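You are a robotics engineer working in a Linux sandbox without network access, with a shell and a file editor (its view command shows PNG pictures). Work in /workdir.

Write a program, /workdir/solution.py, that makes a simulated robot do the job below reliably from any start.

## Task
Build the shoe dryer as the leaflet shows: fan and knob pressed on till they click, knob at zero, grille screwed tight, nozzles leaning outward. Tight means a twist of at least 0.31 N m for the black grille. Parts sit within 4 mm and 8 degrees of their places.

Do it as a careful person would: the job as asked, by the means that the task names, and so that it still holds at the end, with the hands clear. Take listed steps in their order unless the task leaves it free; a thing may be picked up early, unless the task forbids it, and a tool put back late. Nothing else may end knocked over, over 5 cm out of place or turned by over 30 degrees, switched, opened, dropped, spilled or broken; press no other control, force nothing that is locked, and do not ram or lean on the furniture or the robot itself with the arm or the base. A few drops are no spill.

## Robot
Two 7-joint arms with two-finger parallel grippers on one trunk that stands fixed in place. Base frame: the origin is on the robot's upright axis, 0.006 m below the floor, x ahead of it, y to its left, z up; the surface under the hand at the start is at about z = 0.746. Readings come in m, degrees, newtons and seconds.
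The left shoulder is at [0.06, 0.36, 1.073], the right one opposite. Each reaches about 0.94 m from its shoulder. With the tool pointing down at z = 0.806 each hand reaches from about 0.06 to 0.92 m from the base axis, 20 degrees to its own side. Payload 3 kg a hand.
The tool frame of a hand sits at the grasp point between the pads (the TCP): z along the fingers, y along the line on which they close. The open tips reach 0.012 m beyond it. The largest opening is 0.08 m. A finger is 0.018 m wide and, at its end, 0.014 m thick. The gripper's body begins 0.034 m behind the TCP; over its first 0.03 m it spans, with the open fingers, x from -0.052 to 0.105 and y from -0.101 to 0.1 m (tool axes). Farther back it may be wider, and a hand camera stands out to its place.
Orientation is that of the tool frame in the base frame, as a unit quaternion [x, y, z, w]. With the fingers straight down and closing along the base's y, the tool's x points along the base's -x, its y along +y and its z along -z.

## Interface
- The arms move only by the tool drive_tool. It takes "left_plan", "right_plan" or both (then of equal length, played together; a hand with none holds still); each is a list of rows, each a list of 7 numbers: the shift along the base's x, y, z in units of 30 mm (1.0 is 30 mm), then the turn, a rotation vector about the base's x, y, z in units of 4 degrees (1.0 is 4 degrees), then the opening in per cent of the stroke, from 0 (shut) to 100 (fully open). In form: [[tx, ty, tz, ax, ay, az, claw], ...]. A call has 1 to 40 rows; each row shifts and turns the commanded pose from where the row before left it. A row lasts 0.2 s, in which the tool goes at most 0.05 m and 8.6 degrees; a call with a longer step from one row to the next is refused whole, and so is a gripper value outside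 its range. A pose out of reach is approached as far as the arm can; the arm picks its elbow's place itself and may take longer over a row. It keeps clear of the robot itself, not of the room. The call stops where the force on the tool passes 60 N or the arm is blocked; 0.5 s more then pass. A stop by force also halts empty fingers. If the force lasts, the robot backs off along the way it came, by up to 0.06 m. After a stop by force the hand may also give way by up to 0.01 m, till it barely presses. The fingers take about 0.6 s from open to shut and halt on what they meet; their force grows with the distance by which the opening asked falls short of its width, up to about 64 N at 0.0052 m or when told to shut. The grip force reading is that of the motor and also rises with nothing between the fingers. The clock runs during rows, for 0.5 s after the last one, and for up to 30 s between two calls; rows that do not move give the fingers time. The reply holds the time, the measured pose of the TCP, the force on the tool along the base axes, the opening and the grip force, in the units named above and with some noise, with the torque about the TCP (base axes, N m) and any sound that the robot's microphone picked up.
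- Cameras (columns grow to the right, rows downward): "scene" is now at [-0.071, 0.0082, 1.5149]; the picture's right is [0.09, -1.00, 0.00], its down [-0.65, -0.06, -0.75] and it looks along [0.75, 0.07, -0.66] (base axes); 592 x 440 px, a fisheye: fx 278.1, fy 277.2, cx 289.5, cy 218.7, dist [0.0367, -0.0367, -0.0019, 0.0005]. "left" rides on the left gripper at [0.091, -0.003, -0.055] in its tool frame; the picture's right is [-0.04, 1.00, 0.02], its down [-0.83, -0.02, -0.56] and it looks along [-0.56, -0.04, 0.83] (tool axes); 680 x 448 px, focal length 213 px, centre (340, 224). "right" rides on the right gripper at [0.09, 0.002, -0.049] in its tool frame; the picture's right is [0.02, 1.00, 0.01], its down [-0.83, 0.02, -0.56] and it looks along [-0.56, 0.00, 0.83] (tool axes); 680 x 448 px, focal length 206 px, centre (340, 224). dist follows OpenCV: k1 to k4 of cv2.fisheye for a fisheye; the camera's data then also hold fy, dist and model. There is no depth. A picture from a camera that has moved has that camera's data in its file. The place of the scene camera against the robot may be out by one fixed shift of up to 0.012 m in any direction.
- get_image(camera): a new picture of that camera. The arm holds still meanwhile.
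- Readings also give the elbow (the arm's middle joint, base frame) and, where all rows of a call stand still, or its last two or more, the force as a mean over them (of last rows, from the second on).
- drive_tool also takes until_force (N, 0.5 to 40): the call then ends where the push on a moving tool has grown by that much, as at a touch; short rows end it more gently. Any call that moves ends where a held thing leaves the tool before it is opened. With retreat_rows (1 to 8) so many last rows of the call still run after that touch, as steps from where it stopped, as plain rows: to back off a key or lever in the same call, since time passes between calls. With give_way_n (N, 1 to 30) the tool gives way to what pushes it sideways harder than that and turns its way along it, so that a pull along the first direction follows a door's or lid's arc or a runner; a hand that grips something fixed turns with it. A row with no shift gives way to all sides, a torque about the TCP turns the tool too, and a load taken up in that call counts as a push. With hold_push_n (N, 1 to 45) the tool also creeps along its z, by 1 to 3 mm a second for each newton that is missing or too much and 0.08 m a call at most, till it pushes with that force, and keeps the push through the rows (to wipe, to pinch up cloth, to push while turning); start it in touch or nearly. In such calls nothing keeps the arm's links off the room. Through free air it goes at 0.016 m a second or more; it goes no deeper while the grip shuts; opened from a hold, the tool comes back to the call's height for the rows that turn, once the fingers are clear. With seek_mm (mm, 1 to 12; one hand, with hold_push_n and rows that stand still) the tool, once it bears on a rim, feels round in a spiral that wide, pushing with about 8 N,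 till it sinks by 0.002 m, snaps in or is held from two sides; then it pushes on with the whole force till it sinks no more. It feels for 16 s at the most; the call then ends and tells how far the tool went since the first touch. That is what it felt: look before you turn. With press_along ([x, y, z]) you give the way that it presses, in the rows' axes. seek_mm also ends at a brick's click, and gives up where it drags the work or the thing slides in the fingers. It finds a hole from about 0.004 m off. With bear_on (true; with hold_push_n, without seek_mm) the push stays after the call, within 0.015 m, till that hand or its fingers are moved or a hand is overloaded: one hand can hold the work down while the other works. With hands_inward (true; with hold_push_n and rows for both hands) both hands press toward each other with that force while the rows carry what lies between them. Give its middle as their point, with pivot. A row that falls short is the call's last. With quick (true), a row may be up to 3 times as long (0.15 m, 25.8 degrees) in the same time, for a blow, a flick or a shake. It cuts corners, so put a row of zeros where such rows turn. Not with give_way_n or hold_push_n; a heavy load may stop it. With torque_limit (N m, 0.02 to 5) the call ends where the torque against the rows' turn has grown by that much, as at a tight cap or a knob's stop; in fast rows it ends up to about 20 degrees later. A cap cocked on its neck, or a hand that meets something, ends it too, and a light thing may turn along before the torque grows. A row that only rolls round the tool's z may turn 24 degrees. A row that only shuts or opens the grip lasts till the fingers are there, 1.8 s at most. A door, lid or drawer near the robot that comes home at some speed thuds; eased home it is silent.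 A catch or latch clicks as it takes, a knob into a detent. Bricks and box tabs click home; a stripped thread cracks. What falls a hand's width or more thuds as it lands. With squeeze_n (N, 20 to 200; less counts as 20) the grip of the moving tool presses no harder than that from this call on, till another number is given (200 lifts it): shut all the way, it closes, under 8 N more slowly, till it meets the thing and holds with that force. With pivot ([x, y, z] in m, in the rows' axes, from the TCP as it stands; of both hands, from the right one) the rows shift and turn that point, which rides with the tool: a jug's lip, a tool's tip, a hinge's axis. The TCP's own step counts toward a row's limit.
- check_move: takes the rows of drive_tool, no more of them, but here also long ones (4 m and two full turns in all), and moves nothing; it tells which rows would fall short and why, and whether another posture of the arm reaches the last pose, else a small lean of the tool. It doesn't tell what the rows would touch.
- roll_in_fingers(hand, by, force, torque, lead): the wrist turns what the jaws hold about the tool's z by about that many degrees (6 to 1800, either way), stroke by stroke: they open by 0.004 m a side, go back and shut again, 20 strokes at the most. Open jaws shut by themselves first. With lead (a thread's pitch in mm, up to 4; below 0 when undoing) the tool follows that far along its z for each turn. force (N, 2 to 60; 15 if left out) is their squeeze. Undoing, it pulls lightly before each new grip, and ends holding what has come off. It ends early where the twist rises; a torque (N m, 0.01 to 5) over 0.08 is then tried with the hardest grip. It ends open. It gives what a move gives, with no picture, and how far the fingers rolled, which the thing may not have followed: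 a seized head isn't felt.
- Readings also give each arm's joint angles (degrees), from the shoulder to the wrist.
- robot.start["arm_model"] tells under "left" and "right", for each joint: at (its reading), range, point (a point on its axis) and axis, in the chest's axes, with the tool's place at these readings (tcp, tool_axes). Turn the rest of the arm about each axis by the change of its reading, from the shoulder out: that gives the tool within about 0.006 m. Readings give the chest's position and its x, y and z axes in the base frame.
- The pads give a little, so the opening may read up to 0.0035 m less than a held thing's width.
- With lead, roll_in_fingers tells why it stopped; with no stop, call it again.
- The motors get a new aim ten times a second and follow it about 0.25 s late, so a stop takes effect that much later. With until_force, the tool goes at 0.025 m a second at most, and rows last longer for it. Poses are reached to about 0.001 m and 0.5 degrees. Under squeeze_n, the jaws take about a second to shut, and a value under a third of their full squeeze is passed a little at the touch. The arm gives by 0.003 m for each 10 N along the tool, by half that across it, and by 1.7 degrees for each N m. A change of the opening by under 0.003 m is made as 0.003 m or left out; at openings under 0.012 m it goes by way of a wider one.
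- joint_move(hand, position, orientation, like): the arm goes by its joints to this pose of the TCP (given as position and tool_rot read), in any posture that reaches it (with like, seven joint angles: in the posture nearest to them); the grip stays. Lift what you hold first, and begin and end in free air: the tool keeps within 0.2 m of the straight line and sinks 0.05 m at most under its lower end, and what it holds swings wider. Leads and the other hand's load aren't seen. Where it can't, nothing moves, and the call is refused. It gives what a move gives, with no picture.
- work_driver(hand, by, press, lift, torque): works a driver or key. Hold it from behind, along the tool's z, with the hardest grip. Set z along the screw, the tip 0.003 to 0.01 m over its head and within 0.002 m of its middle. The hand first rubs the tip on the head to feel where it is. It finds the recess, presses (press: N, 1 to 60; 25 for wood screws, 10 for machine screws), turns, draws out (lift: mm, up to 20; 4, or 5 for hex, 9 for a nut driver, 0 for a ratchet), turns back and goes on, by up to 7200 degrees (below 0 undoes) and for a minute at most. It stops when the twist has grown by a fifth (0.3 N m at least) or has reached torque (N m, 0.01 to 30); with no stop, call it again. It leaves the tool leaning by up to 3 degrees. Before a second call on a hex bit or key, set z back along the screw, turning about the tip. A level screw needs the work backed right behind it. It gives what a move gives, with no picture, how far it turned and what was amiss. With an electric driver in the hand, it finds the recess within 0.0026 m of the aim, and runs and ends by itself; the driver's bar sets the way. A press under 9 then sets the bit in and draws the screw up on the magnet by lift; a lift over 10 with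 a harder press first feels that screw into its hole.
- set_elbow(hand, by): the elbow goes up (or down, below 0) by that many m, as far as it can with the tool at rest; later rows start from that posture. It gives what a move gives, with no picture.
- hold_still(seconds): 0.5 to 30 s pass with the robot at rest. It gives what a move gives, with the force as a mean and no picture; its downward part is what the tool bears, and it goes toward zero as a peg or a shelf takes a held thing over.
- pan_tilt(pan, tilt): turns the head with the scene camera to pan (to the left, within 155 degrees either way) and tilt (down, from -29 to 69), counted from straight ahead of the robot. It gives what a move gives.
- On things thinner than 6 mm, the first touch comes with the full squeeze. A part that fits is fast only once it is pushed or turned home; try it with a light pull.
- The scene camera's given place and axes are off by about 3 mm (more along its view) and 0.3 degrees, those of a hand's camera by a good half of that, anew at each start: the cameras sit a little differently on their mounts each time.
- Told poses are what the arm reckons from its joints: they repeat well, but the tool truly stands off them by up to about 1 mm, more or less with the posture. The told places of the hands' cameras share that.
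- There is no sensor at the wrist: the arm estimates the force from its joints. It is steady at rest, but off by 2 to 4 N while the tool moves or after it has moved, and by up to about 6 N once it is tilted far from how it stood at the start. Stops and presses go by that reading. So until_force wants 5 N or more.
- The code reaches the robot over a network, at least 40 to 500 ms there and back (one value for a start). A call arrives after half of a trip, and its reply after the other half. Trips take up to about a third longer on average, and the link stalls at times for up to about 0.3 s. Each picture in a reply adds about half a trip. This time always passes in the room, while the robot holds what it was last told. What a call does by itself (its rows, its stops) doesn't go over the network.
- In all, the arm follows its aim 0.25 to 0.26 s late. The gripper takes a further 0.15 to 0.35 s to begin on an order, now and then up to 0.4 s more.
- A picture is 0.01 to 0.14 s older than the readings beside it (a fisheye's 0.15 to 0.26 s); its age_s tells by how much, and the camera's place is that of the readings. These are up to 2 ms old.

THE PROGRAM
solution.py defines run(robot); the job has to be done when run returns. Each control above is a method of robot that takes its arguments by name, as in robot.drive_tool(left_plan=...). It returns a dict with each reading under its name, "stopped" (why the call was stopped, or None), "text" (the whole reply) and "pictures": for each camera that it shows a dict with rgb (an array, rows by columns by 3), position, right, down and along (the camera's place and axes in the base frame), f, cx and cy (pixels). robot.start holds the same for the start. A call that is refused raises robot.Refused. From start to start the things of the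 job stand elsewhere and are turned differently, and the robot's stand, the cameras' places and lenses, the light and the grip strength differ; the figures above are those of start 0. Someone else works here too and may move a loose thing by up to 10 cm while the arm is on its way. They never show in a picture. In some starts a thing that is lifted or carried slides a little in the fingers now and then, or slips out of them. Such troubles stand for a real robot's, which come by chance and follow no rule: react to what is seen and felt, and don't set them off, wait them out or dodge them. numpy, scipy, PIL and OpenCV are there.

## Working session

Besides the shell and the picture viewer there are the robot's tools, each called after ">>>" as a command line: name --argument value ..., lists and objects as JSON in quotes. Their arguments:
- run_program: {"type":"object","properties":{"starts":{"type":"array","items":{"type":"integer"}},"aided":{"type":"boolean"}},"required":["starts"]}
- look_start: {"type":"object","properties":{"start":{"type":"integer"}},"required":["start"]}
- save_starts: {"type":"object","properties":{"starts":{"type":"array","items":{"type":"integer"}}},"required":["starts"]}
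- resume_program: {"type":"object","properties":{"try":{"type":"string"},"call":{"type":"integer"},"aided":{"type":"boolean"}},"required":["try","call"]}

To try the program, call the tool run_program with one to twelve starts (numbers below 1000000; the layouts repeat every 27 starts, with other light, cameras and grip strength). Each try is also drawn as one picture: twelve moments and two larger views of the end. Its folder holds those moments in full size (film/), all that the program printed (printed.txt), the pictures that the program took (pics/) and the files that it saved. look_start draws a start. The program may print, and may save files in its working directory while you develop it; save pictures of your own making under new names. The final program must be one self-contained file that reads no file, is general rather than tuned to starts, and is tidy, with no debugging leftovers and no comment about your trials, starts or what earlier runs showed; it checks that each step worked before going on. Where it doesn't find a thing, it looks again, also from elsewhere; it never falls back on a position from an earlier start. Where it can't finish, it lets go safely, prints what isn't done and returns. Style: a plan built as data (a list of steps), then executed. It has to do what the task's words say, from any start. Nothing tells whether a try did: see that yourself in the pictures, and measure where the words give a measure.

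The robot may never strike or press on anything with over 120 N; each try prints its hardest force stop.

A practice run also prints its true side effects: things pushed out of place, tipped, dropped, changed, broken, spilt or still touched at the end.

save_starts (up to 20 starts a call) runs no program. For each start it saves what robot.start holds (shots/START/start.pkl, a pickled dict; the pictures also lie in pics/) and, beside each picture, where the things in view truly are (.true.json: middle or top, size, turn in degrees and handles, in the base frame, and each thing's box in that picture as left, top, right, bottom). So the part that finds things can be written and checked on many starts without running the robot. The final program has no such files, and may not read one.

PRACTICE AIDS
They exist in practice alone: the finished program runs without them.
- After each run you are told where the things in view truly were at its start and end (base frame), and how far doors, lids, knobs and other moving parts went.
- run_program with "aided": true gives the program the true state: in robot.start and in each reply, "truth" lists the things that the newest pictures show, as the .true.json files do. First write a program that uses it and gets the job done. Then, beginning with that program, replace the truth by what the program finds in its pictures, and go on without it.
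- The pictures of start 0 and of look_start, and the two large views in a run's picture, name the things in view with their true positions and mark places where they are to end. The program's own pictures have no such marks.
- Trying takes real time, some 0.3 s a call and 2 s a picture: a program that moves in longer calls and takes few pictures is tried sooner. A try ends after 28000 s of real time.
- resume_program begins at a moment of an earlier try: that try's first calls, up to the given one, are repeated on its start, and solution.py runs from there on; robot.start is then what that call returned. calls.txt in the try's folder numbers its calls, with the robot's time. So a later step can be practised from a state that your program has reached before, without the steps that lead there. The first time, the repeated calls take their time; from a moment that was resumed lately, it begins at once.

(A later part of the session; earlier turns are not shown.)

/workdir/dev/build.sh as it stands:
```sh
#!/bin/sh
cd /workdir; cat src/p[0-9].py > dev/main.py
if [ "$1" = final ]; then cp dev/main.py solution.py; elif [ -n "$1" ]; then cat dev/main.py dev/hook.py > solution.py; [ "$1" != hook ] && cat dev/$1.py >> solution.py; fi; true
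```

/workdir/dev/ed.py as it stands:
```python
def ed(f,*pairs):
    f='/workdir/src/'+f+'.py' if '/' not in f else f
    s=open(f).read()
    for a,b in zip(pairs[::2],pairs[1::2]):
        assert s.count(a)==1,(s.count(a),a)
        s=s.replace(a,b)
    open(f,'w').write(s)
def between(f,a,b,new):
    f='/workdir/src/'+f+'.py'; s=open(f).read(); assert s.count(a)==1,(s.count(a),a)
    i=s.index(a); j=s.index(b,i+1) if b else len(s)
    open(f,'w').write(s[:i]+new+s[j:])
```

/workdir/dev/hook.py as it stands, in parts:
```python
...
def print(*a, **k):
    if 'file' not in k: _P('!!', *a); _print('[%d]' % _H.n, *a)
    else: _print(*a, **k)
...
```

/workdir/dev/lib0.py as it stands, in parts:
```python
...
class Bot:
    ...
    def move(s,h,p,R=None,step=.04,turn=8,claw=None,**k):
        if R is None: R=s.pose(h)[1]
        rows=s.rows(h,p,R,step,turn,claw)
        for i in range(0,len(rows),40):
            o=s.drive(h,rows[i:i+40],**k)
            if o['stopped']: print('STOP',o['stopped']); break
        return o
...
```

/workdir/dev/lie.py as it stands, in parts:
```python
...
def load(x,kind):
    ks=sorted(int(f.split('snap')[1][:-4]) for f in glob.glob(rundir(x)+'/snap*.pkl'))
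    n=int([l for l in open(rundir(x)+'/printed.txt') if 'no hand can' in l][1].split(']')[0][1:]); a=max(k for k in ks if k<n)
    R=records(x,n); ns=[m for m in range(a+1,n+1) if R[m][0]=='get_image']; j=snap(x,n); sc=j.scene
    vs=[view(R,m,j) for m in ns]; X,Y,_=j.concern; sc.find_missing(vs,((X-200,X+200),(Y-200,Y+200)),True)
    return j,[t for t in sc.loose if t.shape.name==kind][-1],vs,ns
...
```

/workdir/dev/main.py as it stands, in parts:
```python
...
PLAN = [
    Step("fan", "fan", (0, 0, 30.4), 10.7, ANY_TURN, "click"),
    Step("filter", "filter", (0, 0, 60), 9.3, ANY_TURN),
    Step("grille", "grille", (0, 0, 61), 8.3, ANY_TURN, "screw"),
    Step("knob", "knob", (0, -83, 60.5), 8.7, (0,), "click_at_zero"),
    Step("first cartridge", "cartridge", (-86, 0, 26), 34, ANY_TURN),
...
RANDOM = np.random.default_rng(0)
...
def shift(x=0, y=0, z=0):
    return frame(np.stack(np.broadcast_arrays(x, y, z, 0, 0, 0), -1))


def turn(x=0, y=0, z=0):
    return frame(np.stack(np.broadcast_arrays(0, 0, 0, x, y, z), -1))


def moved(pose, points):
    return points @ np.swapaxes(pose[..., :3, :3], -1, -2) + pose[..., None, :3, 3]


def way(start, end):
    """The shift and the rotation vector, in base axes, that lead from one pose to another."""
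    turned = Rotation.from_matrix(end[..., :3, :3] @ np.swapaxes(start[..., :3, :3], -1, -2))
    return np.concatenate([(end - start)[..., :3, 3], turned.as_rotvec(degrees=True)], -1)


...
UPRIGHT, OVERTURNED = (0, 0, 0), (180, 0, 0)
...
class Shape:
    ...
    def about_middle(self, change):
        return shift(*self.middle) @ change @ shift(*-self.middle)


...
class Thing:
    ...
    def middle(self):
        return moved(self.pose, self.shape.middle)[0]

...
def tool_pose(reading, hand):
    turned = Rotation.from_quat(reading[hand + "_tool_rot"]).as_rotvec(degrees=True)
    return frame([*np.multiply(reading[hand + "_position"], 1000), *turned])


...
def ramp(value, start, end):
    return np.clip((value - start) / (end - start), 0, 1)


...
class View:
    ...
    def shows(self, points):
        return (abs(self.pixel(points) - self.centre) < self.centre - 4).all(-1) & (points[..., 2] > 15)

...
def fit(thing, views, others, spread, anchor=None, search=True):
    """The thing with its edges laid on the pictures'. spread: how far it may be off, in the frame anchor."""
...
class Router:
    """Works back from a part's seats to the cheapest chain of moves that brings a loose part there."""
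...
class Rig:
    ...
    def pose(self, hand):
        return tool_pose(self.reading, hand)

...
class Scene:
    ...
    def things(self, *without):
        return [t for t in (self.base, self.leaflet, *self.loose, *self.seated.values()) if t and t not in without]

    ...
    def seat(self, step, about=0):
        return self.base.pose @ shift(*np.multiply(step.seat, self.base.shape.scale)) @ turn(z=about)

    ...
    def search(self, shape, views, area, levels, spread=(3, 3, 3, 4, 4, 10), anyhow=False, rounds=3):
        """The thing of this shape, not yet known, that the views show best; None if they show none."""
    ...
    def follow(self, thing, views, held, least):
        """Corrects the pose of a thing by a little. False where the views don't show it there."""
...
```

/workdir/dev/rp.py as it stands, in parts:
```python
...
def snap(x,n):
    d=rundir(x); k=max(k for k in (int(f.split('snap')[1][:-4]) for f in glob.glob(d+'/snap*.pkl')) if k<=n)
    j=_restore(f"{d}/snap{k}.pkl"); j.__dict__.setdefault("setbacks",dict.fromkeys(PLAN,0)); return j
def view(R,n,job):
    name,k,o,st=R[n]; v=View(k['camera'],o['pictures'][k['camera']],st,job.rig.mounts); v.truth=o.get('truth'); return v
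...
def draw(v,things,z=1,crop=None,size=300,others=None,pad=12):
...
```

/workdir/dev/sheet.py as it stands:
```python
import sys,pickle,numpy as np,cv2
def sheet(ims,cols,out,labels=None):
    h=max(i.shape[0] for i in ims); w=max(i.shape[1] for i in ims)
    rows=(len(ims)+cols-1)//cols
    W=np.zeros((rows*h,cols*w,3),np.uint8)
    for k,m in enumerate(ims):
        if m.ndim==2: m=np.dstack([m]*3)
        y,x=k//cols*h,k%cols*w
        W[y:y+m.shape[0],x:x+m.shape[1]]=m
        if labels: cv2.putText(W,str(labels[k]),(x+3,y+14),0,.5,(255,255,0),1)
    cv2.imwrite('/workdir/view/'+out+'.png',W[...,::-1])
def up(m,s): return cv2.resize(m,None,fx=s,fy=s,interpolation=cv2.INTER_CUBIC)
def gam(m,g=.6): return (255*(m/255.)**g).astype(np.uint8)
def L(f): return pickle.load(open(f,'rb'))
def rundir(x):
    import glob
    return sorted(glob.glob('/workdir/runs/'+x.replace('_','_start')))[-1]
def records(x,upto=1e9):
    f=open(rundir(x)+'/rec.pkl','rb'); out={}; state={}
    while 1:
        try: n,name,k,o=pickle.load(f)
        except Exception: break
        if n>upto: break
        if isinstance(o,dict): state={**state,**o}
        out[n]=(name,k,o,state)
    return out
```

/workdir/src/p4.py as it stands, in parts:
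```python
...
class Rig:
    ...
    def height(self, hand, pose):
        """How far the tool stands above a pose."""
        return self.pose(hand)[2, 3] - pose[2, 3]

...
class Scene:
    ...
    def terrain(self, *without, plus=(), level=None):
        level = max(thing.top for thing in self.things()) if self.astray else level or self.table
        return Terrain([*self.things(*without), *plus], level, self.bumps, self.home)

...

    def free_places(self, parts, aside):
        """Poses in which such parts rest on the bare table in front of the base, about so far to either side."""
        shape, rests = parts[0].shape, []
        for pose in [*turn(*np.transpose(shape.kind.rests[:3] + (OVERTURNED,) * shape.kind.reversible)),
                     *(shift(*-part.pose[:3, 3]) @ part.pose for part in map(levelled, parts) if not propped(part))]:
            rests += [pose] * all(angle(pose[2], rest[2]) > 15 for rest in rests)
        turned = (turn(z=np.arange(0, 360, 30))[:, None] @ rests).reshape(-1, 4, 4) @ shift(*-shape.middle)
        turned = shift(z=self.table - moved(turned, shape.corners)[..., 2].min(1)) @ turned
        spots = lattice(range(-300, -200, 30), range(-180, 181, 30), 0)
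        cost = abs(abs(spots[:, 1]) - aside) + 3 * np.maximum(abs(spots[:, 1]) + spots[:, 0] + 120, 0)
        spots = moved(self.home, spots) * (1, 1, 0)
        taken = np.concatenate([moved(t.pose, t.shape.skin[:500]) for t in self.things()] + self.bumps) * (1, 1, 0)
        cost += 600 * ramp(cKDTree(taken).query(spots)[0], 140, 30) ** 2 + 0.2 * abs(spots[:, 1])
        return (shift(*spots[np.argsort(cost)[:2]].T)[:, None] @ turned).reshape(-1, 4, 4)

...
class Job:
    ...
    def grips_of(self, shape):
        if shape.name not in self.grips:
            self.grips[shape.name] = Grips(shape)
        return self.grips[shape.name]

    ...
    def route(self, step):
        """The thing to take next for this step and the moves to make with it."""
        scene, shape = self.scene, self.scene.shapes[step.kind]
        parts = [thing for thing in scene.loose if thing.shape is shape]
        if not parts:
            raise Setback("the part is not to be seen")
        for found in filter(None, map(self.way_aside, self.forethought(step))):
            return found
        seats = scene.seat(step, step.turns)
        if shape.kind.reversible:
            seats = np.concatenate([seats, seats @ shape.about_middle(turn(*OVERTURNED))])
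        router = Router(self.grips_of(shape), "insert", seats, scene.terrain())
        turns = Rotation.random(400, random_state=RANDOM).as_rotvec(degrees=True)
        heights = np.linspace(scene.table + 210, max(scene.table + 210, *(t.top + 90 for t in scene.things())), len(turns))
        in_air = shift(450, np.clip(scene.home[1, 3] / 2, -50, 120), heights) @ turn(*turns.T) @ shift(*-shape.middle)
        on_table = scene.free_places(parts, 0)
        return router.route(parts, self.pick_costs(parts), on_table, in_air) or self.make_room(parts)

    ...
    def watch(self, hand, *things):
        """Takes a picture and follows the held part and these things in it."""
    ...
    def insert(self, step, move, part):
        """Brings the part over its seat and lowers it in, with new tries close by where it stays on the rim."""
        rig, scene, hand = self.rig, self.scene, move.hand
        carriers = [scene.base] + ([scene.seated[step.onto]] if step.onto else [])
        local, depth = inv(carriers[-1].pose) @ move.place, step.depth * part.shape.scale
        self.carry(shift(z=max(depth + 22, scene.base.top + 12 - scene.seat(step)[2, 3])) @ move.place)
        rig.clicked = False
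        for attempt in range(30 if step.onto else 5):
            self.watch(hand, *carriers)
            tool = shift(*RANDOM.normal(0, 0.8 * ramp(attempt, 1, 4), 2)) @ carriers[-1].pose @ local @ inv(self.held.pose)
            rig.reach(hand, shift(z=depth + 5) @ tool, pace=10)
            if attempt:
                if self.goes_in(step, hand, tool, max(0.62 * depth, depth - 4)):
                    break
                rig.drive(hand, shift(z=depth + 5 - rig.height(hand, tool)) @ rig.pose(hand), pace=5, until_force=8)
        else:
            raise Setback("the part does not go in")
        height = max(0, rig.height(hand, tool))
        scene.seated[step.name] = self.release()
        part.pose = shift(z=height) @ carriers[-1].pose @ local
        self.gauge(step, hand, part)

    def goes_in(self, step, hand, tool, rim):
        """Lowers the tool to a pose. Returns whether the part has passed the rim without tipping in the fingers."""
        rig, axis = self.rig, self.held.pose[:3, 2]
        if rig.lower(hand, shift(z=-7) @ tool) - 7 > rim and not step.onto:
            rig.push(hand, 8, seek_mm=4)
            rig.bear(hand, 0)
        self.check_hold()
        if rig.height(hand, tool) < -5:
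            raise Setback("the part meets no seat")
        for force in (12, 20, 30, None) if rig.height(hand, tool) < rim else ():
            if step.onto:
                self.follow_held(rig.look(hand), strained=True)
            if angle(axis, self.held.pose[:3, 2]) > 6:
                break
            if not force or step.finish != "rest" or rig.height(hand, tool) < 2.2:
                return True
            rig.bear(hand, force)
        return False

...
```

```bash
cd /workdir/dev; cat > na.py <<'E'
import glob,re,sys,numpy as np
from collections import Counter
C=Counter(); bad=[]
for f in sorted(glob.glob('../runs/%s*/log.txt'%sys.argv[1])):
    step=None;n=0;dz=np.zeros(6)
    for l in list(open(f))+['== STEP end 0 call 0']:
        if l.startswith('== STEP'):
            if step and 'nozzle' in step and n: C[n]+=1; bad+=[(f.split('/')[2],step,n,first.round(1))]*(n>2)
            step=l[8:].split(' t ')[0]; n=0; dz=np.zeros(6); ins=False
        if 'img' in l: ins='insert/watch' in l
        if 'goes_in/lower' in l:
            n+=1
            if n==1: first=dz.copy()
        m=re.search(r'follow (long|short) duct \S+ \[(.*?)\]',l)
        if m and ins: dz+=np.array(m.group(2).split(),float)
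print(sorted(C.items()))
for b in bad: print(*b)
E
python3 na.py '06[346]'
cat > t161.py <<'E'
from rp import *
R=records('066_161'); j=snap('066_161',549); s=j.scene
d=s.seated['first long duct']; print(way(s.seat(PLAN[6]),d.pose), d.foot-s.seat(PLAN[6])[2,3])
ims=[];lab=[]
for c in (567,569):
    v=view(R,c,j); s.follow(s.base,[v],[],.1); ims.append(draw(v,[d,s.base])); lab.append(str(c))
sheet(ims,2,'a',lab)
E
python3 t161.py
```

```text
[(1, 128), (2, 2), (3, 2), (4, 2), (5, 2), (7, 1), (8, 1), (13, 1), (29, 2)]
063_start141 second high nozzle 0 call 493 13 [-0.1  0.  -0.6  0.3 -0.3 -0.3]
063_start145 second high nozzle 0 call 458 8 [-0.1  0.   0.   0.  -0.1  0. ]
063_start146 second low nozzle 0 call 611 7 [ 0.1  0.  -0.1  0.   0.2  0. ]
064_start151 first low nozzle 0 call 551 5 [0. 0. 0. 0. 0. 0.]
064_start151 second low nozzle 0 call 599 3 [-0.1  0.1 -0.8 -0.2 -0.2  0.5]
064_start155 second low nozzle 1 call 869 29 [0. 0. 0. 0. 0. 0.]
066_start159 first low nozzle 0 call 619 4 [ 0.   0.   0.   0.2 -0.2 -0.7]
066_start161 second high nozzle 0 call 549 29 [ 0.4 -0.3  1.3  1.2  0.7 -1.3]
066_start161 second low nozzle 0 call 826 5 [ 0.  -0.3  3.1  1.   0.   0. ]
066_start165 first high nozzle 0 call 388 4 [ 0.  -0.1 -0.2  0.2  0.2  0. ]
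066_start168 second low nozzle 0 call 608 3 [ 0.   0.   0.6 -0.1  0.1 -0.6]
[-0.55  0.58  1.64 -1.57 -0.32 -0.2 ] 1.075872649118196
```

View /workdir/view/a.png

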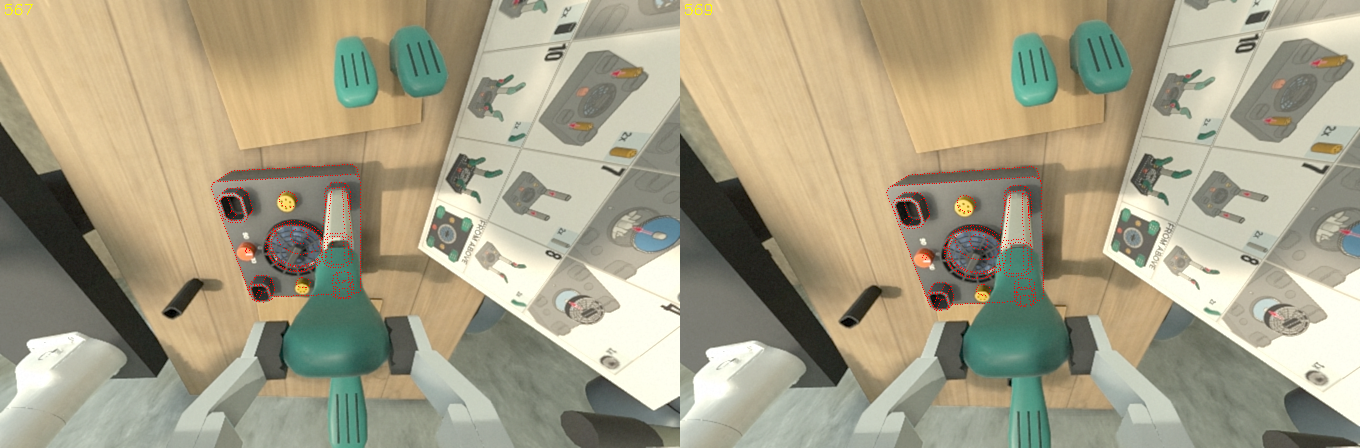

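```bash
cd /workdir/dev; cat > dt.py <<'E'
from rp import *
import re
rows=[]
for d in sorted(glob.glob('/workdir/runs/06[346]*'))[int(sys.argv[1])::2]:
    x=d.split('/')[-1].replace('start',''); L_=open(d+'/log.txt').read().split('\n'); R=None
    idx=[i for i,l in enumerate(L_) if l.startswith('== STEP')]+[len(L_)]
    for a,b in zip(idx,idx[1:]):
        if 'nozzle' not in L_[a]: continue
        S=L_[a:b]; c=int(L_[a].split('call ')[1].split()[0]); step=[p for p in PLAN if p.name in L_[a]][0]
        ims=[int(l.split()[0]) for l in S if 'insert/watch/look' in l]; low=[int(l.split()[0]) for l in S if 'goes_in/lower' in l]
        g=[int(l.split()[0]) for l in S if 'goes_in/look' in l]
        if not g or not any('gauge' in l for l in S) or any('draw' in l for l in S): continue
        R=R or records(x); j=snap(x,c); s=j.scene; v=view(R,g[-1],j); hand=v.hand; final=v.tool
        first=tool_pose(R[low[0]][2],hand)
        duct=s.seated[step.onto]; ds=[p for p in PLAN if p.name==step.onto][0]
        def top(p): return max(moved(p,[(0,0,0),(0,0,2*duct.shape.middle[2])]),key=lambda q:q[2])
        for n in ims[:2]:
            v=view(R,n,j); held=Thing(s.shapes['nozzle'],v.tool@inv(final)@s.seat(step,step.turns[0]))
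            s.follow(s.base,[v],[held],.18); s.follow(duct,[v],[held],.18)
        chain=top(duct.pose); seats=s.seat(ds,ds.turns); seats=np.concatenate([seats,seats@duct.shape.about_middle(turn(*OVERTURNED))])
        nom=min(seats,key=lambda p:norm(way(p,duct.pose)[3:])); anchor=nom@shift(z=duct.shape.middle[2]*(1-nom[2,2]))
        out=[chain,top(nom)]
        for sp in ((.4,.4,2,.6,.6,2),(.4,.4,.4,.6,.6,2),(.4,.4,.4,.3,.3,1),(.4,.4,.4,.15,.15,1)):
            out.append(top(fit(Thing(duct.shape,nom),[v],[*s.things(duct),held],sp,anchor).pose))
        e=(np.array(out)-chain+(first-final)[:3,3])[:,:2]
        rows.append((x,step.name,len(low),norm(e,axis=1)))
pickle.dump(rows,open(f'dt{sys.argv[1]}.pkl','wb'))
E
(python3 dt.py 0 & python3 dt.py 1; wait); python3 -c "
import pickle,numpy as np
np.set_printoptions(precision=2,suppress=True)
r=pickle.load(open('dt0.pkl','rb'))+pickle.load(open('dt1.pkl','rb'));a=np.array([x[3] for x in r]);print(len(a))
print(np.percentile(a,(50,75,90,97),axis=0))
for x in r:
    if x[2]>1 or x[3].max()>2.5: print(*x)
"
```

```text
100
[[0.   0.47 0.3  0.31 0.33 0.35]
 [0.   0.7  0.42 0.42 0.46 0.53]
 [0.   0.98 0.58 0.58 0.64 0.73]
 [1.03 1.31 1.59 1.59 1.52 1.45]]
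063_141 second high nozzle 13 [1.02 0.69 0.44 0.44 0.47 0.53]
063_145 second high nozzle 8 [0.78 1.04 0.91 0.79 0.89 0.94]
064_151 first low nozzle 5 [0.92 1.2  1.2  1.2  1.2  1.2 ]
066_159 first low nozzle 4 [1.03 1.18 1.06 1.06 1.09 1.12]
066_161 first high nozzle 2 [1.   1.72 1.63 1.63 1.56 1.56]
066_165 first high nozzle 4 [1.34 1.3  1.59 1.59 1.52 1.45]
063_144 first high nozzle 1 [2.82 2.83 2.63 2.63 2.77 2.79]
063_144 second high nozzle 2 [1.14 1.01 0.55 0.55 0.77 0.86]
```

```bash
cd /workdir/dev; python3 - <<'E'
s=open('dt.py').read()
s=s.replace("        for n in ims[:2]:","        local=inv(duct.pose)@s.seat(step,step.turns[0])\n        for n in ims[:2]:")
s=s.replace("out=[chain,top(nom)]","aim=(duct.pose@local)[:3,3]; out=[aim,chain,top(nom)]").replace("np.array(out)-chain+","np.array(out)-aim+")
open('dt.py','w').write(s)
E
(python3 dt.py 0 & python3 dt.py 1; wait); python3 -c "
import pickle,numpy as np
np.set_printoptions(precision=2,suppress=True)
r=pickle.load(open('dt0.pkl','rb'))+pickle.load(open('dt1.pkl','rb'));a=np.array([x[3] for x in r]);print(len(a))
print(np.percentile(a,(50,75,90,97),axis=0))
for x in r:
    if x[2]>1 or x[3].max()>1.5: print(*x)
"
```

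```text
100
[[0.   0.36 0.26 0.29 0.29 0.32 0.28]
 [0.   0.5  0.56 0.49 0.52 0.49 0.46]
 [0.   0.69 0.95 0.65 0.74 0.82 0.81]
 [1.03 1.2  1.32 1.05 1.05 1.02 1.06]]
063_141 second high nozzle 13 [1.02 1.33 0.87 0.63 0.63 0.67 0.72]
063_145 second high nozzle 8 [0.78 0.9  0.95 0.92 0.88 0.92 0.94]
064_151 first low nozzle 5 [0.92 0.64 0.92 0.92 0.92 0.92 0.92]
066_159 first low nozzle 4 [1.03 1.2  1.35 1.22 1.22 1.25 1.28]
066_161 first high nozzle 2 [1.   0.72 1.34 1.35 1.35 1.28 1.24]
066_165 first high nozzle 4 [1.34 0.81 0.77 1.05 1.05 0.97 0.91]
063_144 first high nozzle 1 [2.82 2.8  2.82 2.62 2.62 2.75 2.78]
063_144 second high nozzle 2 [1.14 1.34 1.15 0.77 0.77 0.95 1.02]
```

```bash
cd /workdir/dev; cat > e.py <<'E'
from ed import *
ed('p4','''    def free_places(self, parts, aside):''','''    def seats(self, step):
        """All the poses in which the step's part sits as the leaflet shows."""
        shape, seats = self.shapes[step.kind], self.seat(step, step.turns)
        return np.concatenate([seats, seats @ shape.about_middle(turn(*OVERTURNED))]) if shape.kind.reversible else seats

    def carriers(self, step):
        """The base and any part that the step's part goes onto, which is taken to stand square till a picture tells."""
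        found = [self.base]
        for below in PLAN:
            if below.name == step.onto:
                part = self.seated[below.name]
                part.pose = min(self.seats(below), key=lambda seat: norm(way(seat, part.pose)))
                found.append(part)
        return found

    def free_places(self, parts, aside):''',
'''        seats = scene.seat(step, step.turns)
        if shape.kind.reversible:
            seats = np.concatenate([seats, seats @ shape.about_middle(turn(*OVERTURNED))])
        router = Router(self.grips_of(shape), "insert", seats, scene.terrain())''','''        router = Router(self.grips_of(shape), "insert", scene.seats(step), scene.terrain())''',
'''        carriers = [scene.base] + ([scene.seated[step.onto]] if step.onto else [])
        local, depth = inv(carriers[-1].pose) @ move.place,''','''        carrier = scene.carriers(step)[-1]
        local, depth = inv(carrier.pose) @ move.place,''',
'''            self.watch(hand, *carriers)
            tool = shift(*RANDOM.normal(0, 0.8 * ramp(attempt, 1, 4), 2)) @ carriers[-1].pose @''','''            self.watch(hand, *scene.carriers(step))
            tool = shift(*RANDOM.normal(0, 0.8 * ramp(attempt, 1, 4), 2)) @ carrier.pose @''',
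'''shift(z=height) @ carriers[-1].pose @ local''','''shift(z=height) @ carrier.pose @ local''',
'''rig.height(hand, tool) < 2.2:''','''rig.height(hand, tool) < (2.2 if step.onto else 1.3):''')
E
python3 e.py; ./build.sh; grep -n "carriers" ../src/p4.py; for s in 160 164; do grep -B4 "nozzle is not where" ../runs/066_start$s/log.txt | cut -c1-150; done;  grep -B3 "nozzle is not where" ../runs/064_start152/log.txt | cut -c1-150; grep -n "ROUTE\|!!\|search" ../runs/066_start160/log.txt | tail -12 | cut -c1-140
```

```text
187:    def carriers(self, step):
868:        carrier = scene.carriers(step)[-1]
873:            self.watch(hand, *scene.carriers(step))
  871 t1577 L approach/travel/drive  4 [ 45.1 -36.4 -43.1] -> [452.6  23.5 850. ] F [ 1.2 -0.2  2.7] Tz 0.07 w27.6 E40
  872 t1578 L travel/reach/drive  1 [-0.1  0.1 -7.4] -> [452.6  23.5 842.6] F [ 2.  -0.6  2.4] Tz 0.01 w27.6 E42
  873 img left approach/watch/look
      follow nozzle 0.18 [0. 0. 0. 0. 0. 0.]  LOST
!! second low nozzle: the nozzle is not where it was
  656 t1130 L approach/travel/drive  5 [  50.3   18.7 -115.4] -> [872.7 372.1 892.8] F [-0.6 -0.7  0. ] Tz 0.01 w52.5 E7 stops so far: 1, the hardest 
  657 t1130 L travel/reach/drive  1 [  0.   -0.  -11.2] -> [873.1 372.3 882.3] F [-0.5 -0.4 -0.3] Tz -0.04 w52.5 E7 stops so far: 1, the hardest at 60
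  658 img left approach/watch/look
      follow nozzle 0.08 [0. 0. 0. 0. 0. 0.]  LOST
!! first low nozzle: the nozzle is not where it was
  763 t1465 L approach/travel/drive  7 [ -1.6 -13.9 -20. ] -> [647.7 180.3 926.2] F [-0.1 -0.2 -2.5] Tz 0.11 w51.9 E23
  764 img left approach/watch/look
      follow nozzle 0.11 [0. 0. 0. 0. 0. 0.]  LOST
!! second low nozzle: the nozzle is not where it was
--
  852 t1682 L lift_off/back_out/drive  7 [ 22.2 -38.4  61. ] -> [ 443.3 -136.5  882. ] F [ 0.2  0.9 -1.3] Tz -0.18 w29.0 E88
  853 img left set_down/watch/look
      follow nozzle 0.02 [0. 0. 0. 0. 0. 0.]  LOST
!! second low nozzle: the nozzle is not where it was
1005:  ROUTE short duct [793.9 106.3 776.9] pick left g1538 lean50 insert left g1538 lean50
1045:  ROUTE nozzle [750.4 577.  787.4] pick left g13 lean15 insert left g13 lean15
1126:  ROUTE nozzle [574.2 800.5 748. ] pick left g319 lean6 hand_over right g166 lean89 insert right g166 lean40
1161:!! second low nozzle: the part has left the fingers
1163:!! withdrawing: the part has left the fingers
1180:      search nozzle (array([466. ,  -8.5, 766.2]), '')
1181:  ROUTE nozzle [466.   -8.5 766.2] pick left g567 lean59 insert left g567 lean36
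1188:!! second low nozzle: the nozzle is not where it was
1204:      search nozzle (array([466.8, -50. , 747.2]), '')
1205:  ROUTE nozzle [466.8 -50.  747.2] pick right g300 lean9 hand_over left g53 lean55 insert left g53 lean0
1298:!! The shoe dryer is built.
1299:!! time 1681.3 cpu 201
```

```bash
cd /workdir/dev; cat > dr.py <<'E'
import glob,re
from collections import Counter
C=Counter();n=0;ex=[]
for f in sorted(glob.glob('../runs/0[3456]*/log.txt')):
    L=open(f).read().split('\n')
    if not L[0].startswith('== STEP fan 0 call 0'): continue
    n+=1; k=None
    for i,l in enumerate(L):
        m=re.match(r'\s+ROUTE ([a-z ]+) \[',l)
        if m: k=m.group(1)
        if l.startswith('!!') and 'left the fingers' in l and 'withdrawing' not in l:
            C[k]+=1
            if k in('fan','filter','grille','knob'):
                nx=[x for x in L[i:] if 'search '+k in x][:2]
                ex.append((f.split('/')[2],k,[x.strip()[-45:-6] for x in nx],[x for x in L if 'Not done' in x or 'is built' in x][:1]))
print(n,C)
for e in ex: print(*[str(x)[:90] for x in e])
E
python3 dr.py; sed -n '/^class Kind/,/^class Shape/p' ../src/p1.py
```

```text
133 Counter({'nozzle': 25, 'cartridge': 12, 'long duct': 10, 'short duct': 3, 'knob': 2, 'filter': 2, 'fan': 1, 'grille': 1})
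031_start1 knob ["]), 'err [-1.3 -0.9  0. ] yaw -6 tilt 0", "6]), 'err [-1.4  0.2  0.6] yaw 0 tilt 0"] ['!! Not done: knob, first cartridge, second cartridge, first long duct, second long duct,
037_start27 knob ["), 'err [2.2 0.7 0.8] yaw 100 tilt 49.7", 'earch knob (array([662.4, 247.7, 760. ]'] ['!! Not done: knob, first cartridge, second cartridge, first long duct, second long duct,
038_start32 fan ["2]), 'err [-0.1  1.   0.2] yaw 3 tilt 0"] ['!! The shoe dryer is built.']
051_start117 filter ['rch filter (array([620. , 254.7, 823.5]'] ['!! Not done: second short duct, first low nozzle, second low nozzle']
064_start148 filter ['rch filter (array([579. , 385.2, 769.5]'] ['!! The shoe dryer is built.']
066_start160 grille ['rch grille (array([421.1, 489.2, 746.6]'] ['!! The shoe dryer is built.']
class Kind:
    """A thing at its nominal size. Turns are rotation vectors."""
    colour: str
    faces: list
    rests: tuple = ((0, 0, 0),)  # the turns in which it lies on a table
    alike: tuple = ()            # turns that leave its outline much the same
    marks: tuple = ()            # patterns of light points and dark points, any of which may be in view
    told_apart: tuple = ()       # the turns that only the marks tell apart
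    holds: tuple = ()            # middle of the hold, width, how far the fingertips pass it, turns of the jaws, poorness
    swing: float = 180           # how far it may stand turned, either way
    reversible: bool = False     # whether either end may go in
    hollow: bool = False         # whether it may stand on a peg


def spun(*angles, lean=0):
    return tuple(tuple(way(np.eye(4), turn(y=lean) @ turn(z=a))[3:]) for a in angles)


def duct_kind(colour, length):
    places = ((length - 18, 12, 0), (18, 12, 0), (length - 12, 6, 0.4), (12, 6, 0.4), (length / 2, 6, 0.3))
    flats = ((28, 0, 0), (38, 90, 0.2), (38, 45, 3), (38, 135, 3))
    return Kind(colour, duct_faces(length), (UPRIGHT, (90, 0, 0), (0, 90, 0)), spun(45, 90, 135),
                reversible=True, hollow=True,
                holds=tuple(((0, 0, z), width, beyond, spun(a, a + 180), poorness + narrowness)
                            for (z, beyond, poorness), (width, a, narrowness) in product(places, flats)))


UPRIGHT, OVERTURNED = (0, 0, 0), (180, 0, 0)
ACROSS, ALL_ROUND, BY_THE_ENDS = spun(0, 180), spun(*range(0, 360, 30)), ((90, 0, 0), (-90, 0, 0))
LABELS = np.concatenate([lattice((-3, -1, 1, 3), (-2, 0, 2), 60) + at for at in ((0, -63, 0), (-27, -81, 0), (27, -81, 0))])
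POINTER = lattice((-0.3, 0.3), range(5, 12), 17.3)
VENTS = np.concatenate([circle(7.4, 50, 6) + offset for offset in circle(0.7, 0, 4)])
KINDS = {
    "base": Kind("grey", base_faces(), alike=spun(90), marks=((LABELS, LABELS * (1, -1, 1)),), told_apart=spun(180),
                 holds=tuple(((x, y, 74), 36, 8, ACROSS, 0) for x, y in product((-86, 86), (-76, 76)))),
    "leaflet": Kind("paper", leaflet_faces(), swing=30),
    "nozzle": Kind("teal", nozzle_faces(), (UPRIGHT, UPRIGHT, (0, -131, 0), (0, 75, 0), (87, 0, 0), (-87, 0, 0)),
                   hollow=True,
                   holds=(((25, 0, 76), 46, 12, ACROSS, 0), ((31, 0, 83), 46, 5, ACROSS, 1), ((17, 0, 65), 45, 7, ACROSS, 0.7),
                          ((0.5, 0, 28), 35.4, 12, ACROSS, 0), ((0, 0, 12), 35, 8, ACROSS, 0.5),
                          ((0, 0, 12), 45, 8, spun(90, 270), 0.5), ((22, 0, 71.5), 24, 8, spun(90, 270, lean=35), 1.5),
                          *(((27, y, 78), 19.6, 6, spun(a, lean=36), 2.5) for y, a in product((-8, 8), (90, 270))))),
    "filter": Kind("blue", filter_faces(), holds=(((0, 0, 11), 16, 4.5, ALL_ROUND, 0),)),
    "knob": Kind("orange", knob_faces(), (UPRIGHT, (90, 0, 0), OVERTURNED),
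                 marks=((POINTER, POINTER * (12, 1, 1)), (circle(7.5, 0, 14), circle(1.2, 0, 14))),
                 told_apart=spun(*range(10, 360, 10)) + spun(*range(0, 360, 15), lean=180),
                 holds=(*(((0, 0, z), 28, 6, ALL_ROUND, poorness) for z, poorness in ((11, 0), (13, 1), (4, 1))),
                        ((0, 0, 8.3), 17, 6, BY_THE_ENDS, 1.5))),
    "fan": Kind("white", fan_faces(), holds=(((0, 0, 21.5), 18, 5.5, ALL_ROUND, 0),)),
    "long duct": duct_kind("white", 140),
    "grille": Kind("black", grille_faces(), (UPRIGHT, OVERTURNED), spun(30, 60, 90, 120, 150),
                   holds=(((0, 0, 29), 12.4, 5.5, ACROSS, 0),)),
    "short duct": duct_kind("black", 80),
    "cartridge": Kind("yellow", cartridge_faces(), (UPRIGHT, (90, 0, 0), OVERTURNED),
                      marks=tuple(moved(turn(z=(a + 30, a)), VENTS) for a in range(0, 60, 10)), told_apart=(OVERTURNED,),
                      holds=(*(((0, 0, z), 25.6, 6, ALL_ROUND, 0) for z in (43, 8)),
                             ((0, 0, 25), 49.6, 6, BY_THE_ENDS, 0.5))),
}


class Shape:
```

```bash
cd /workdir/dev; ./build.sh hook; python3 -c "import ast;ast.parse(open('../solution.py').read())"
```

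```text
(no output)
```

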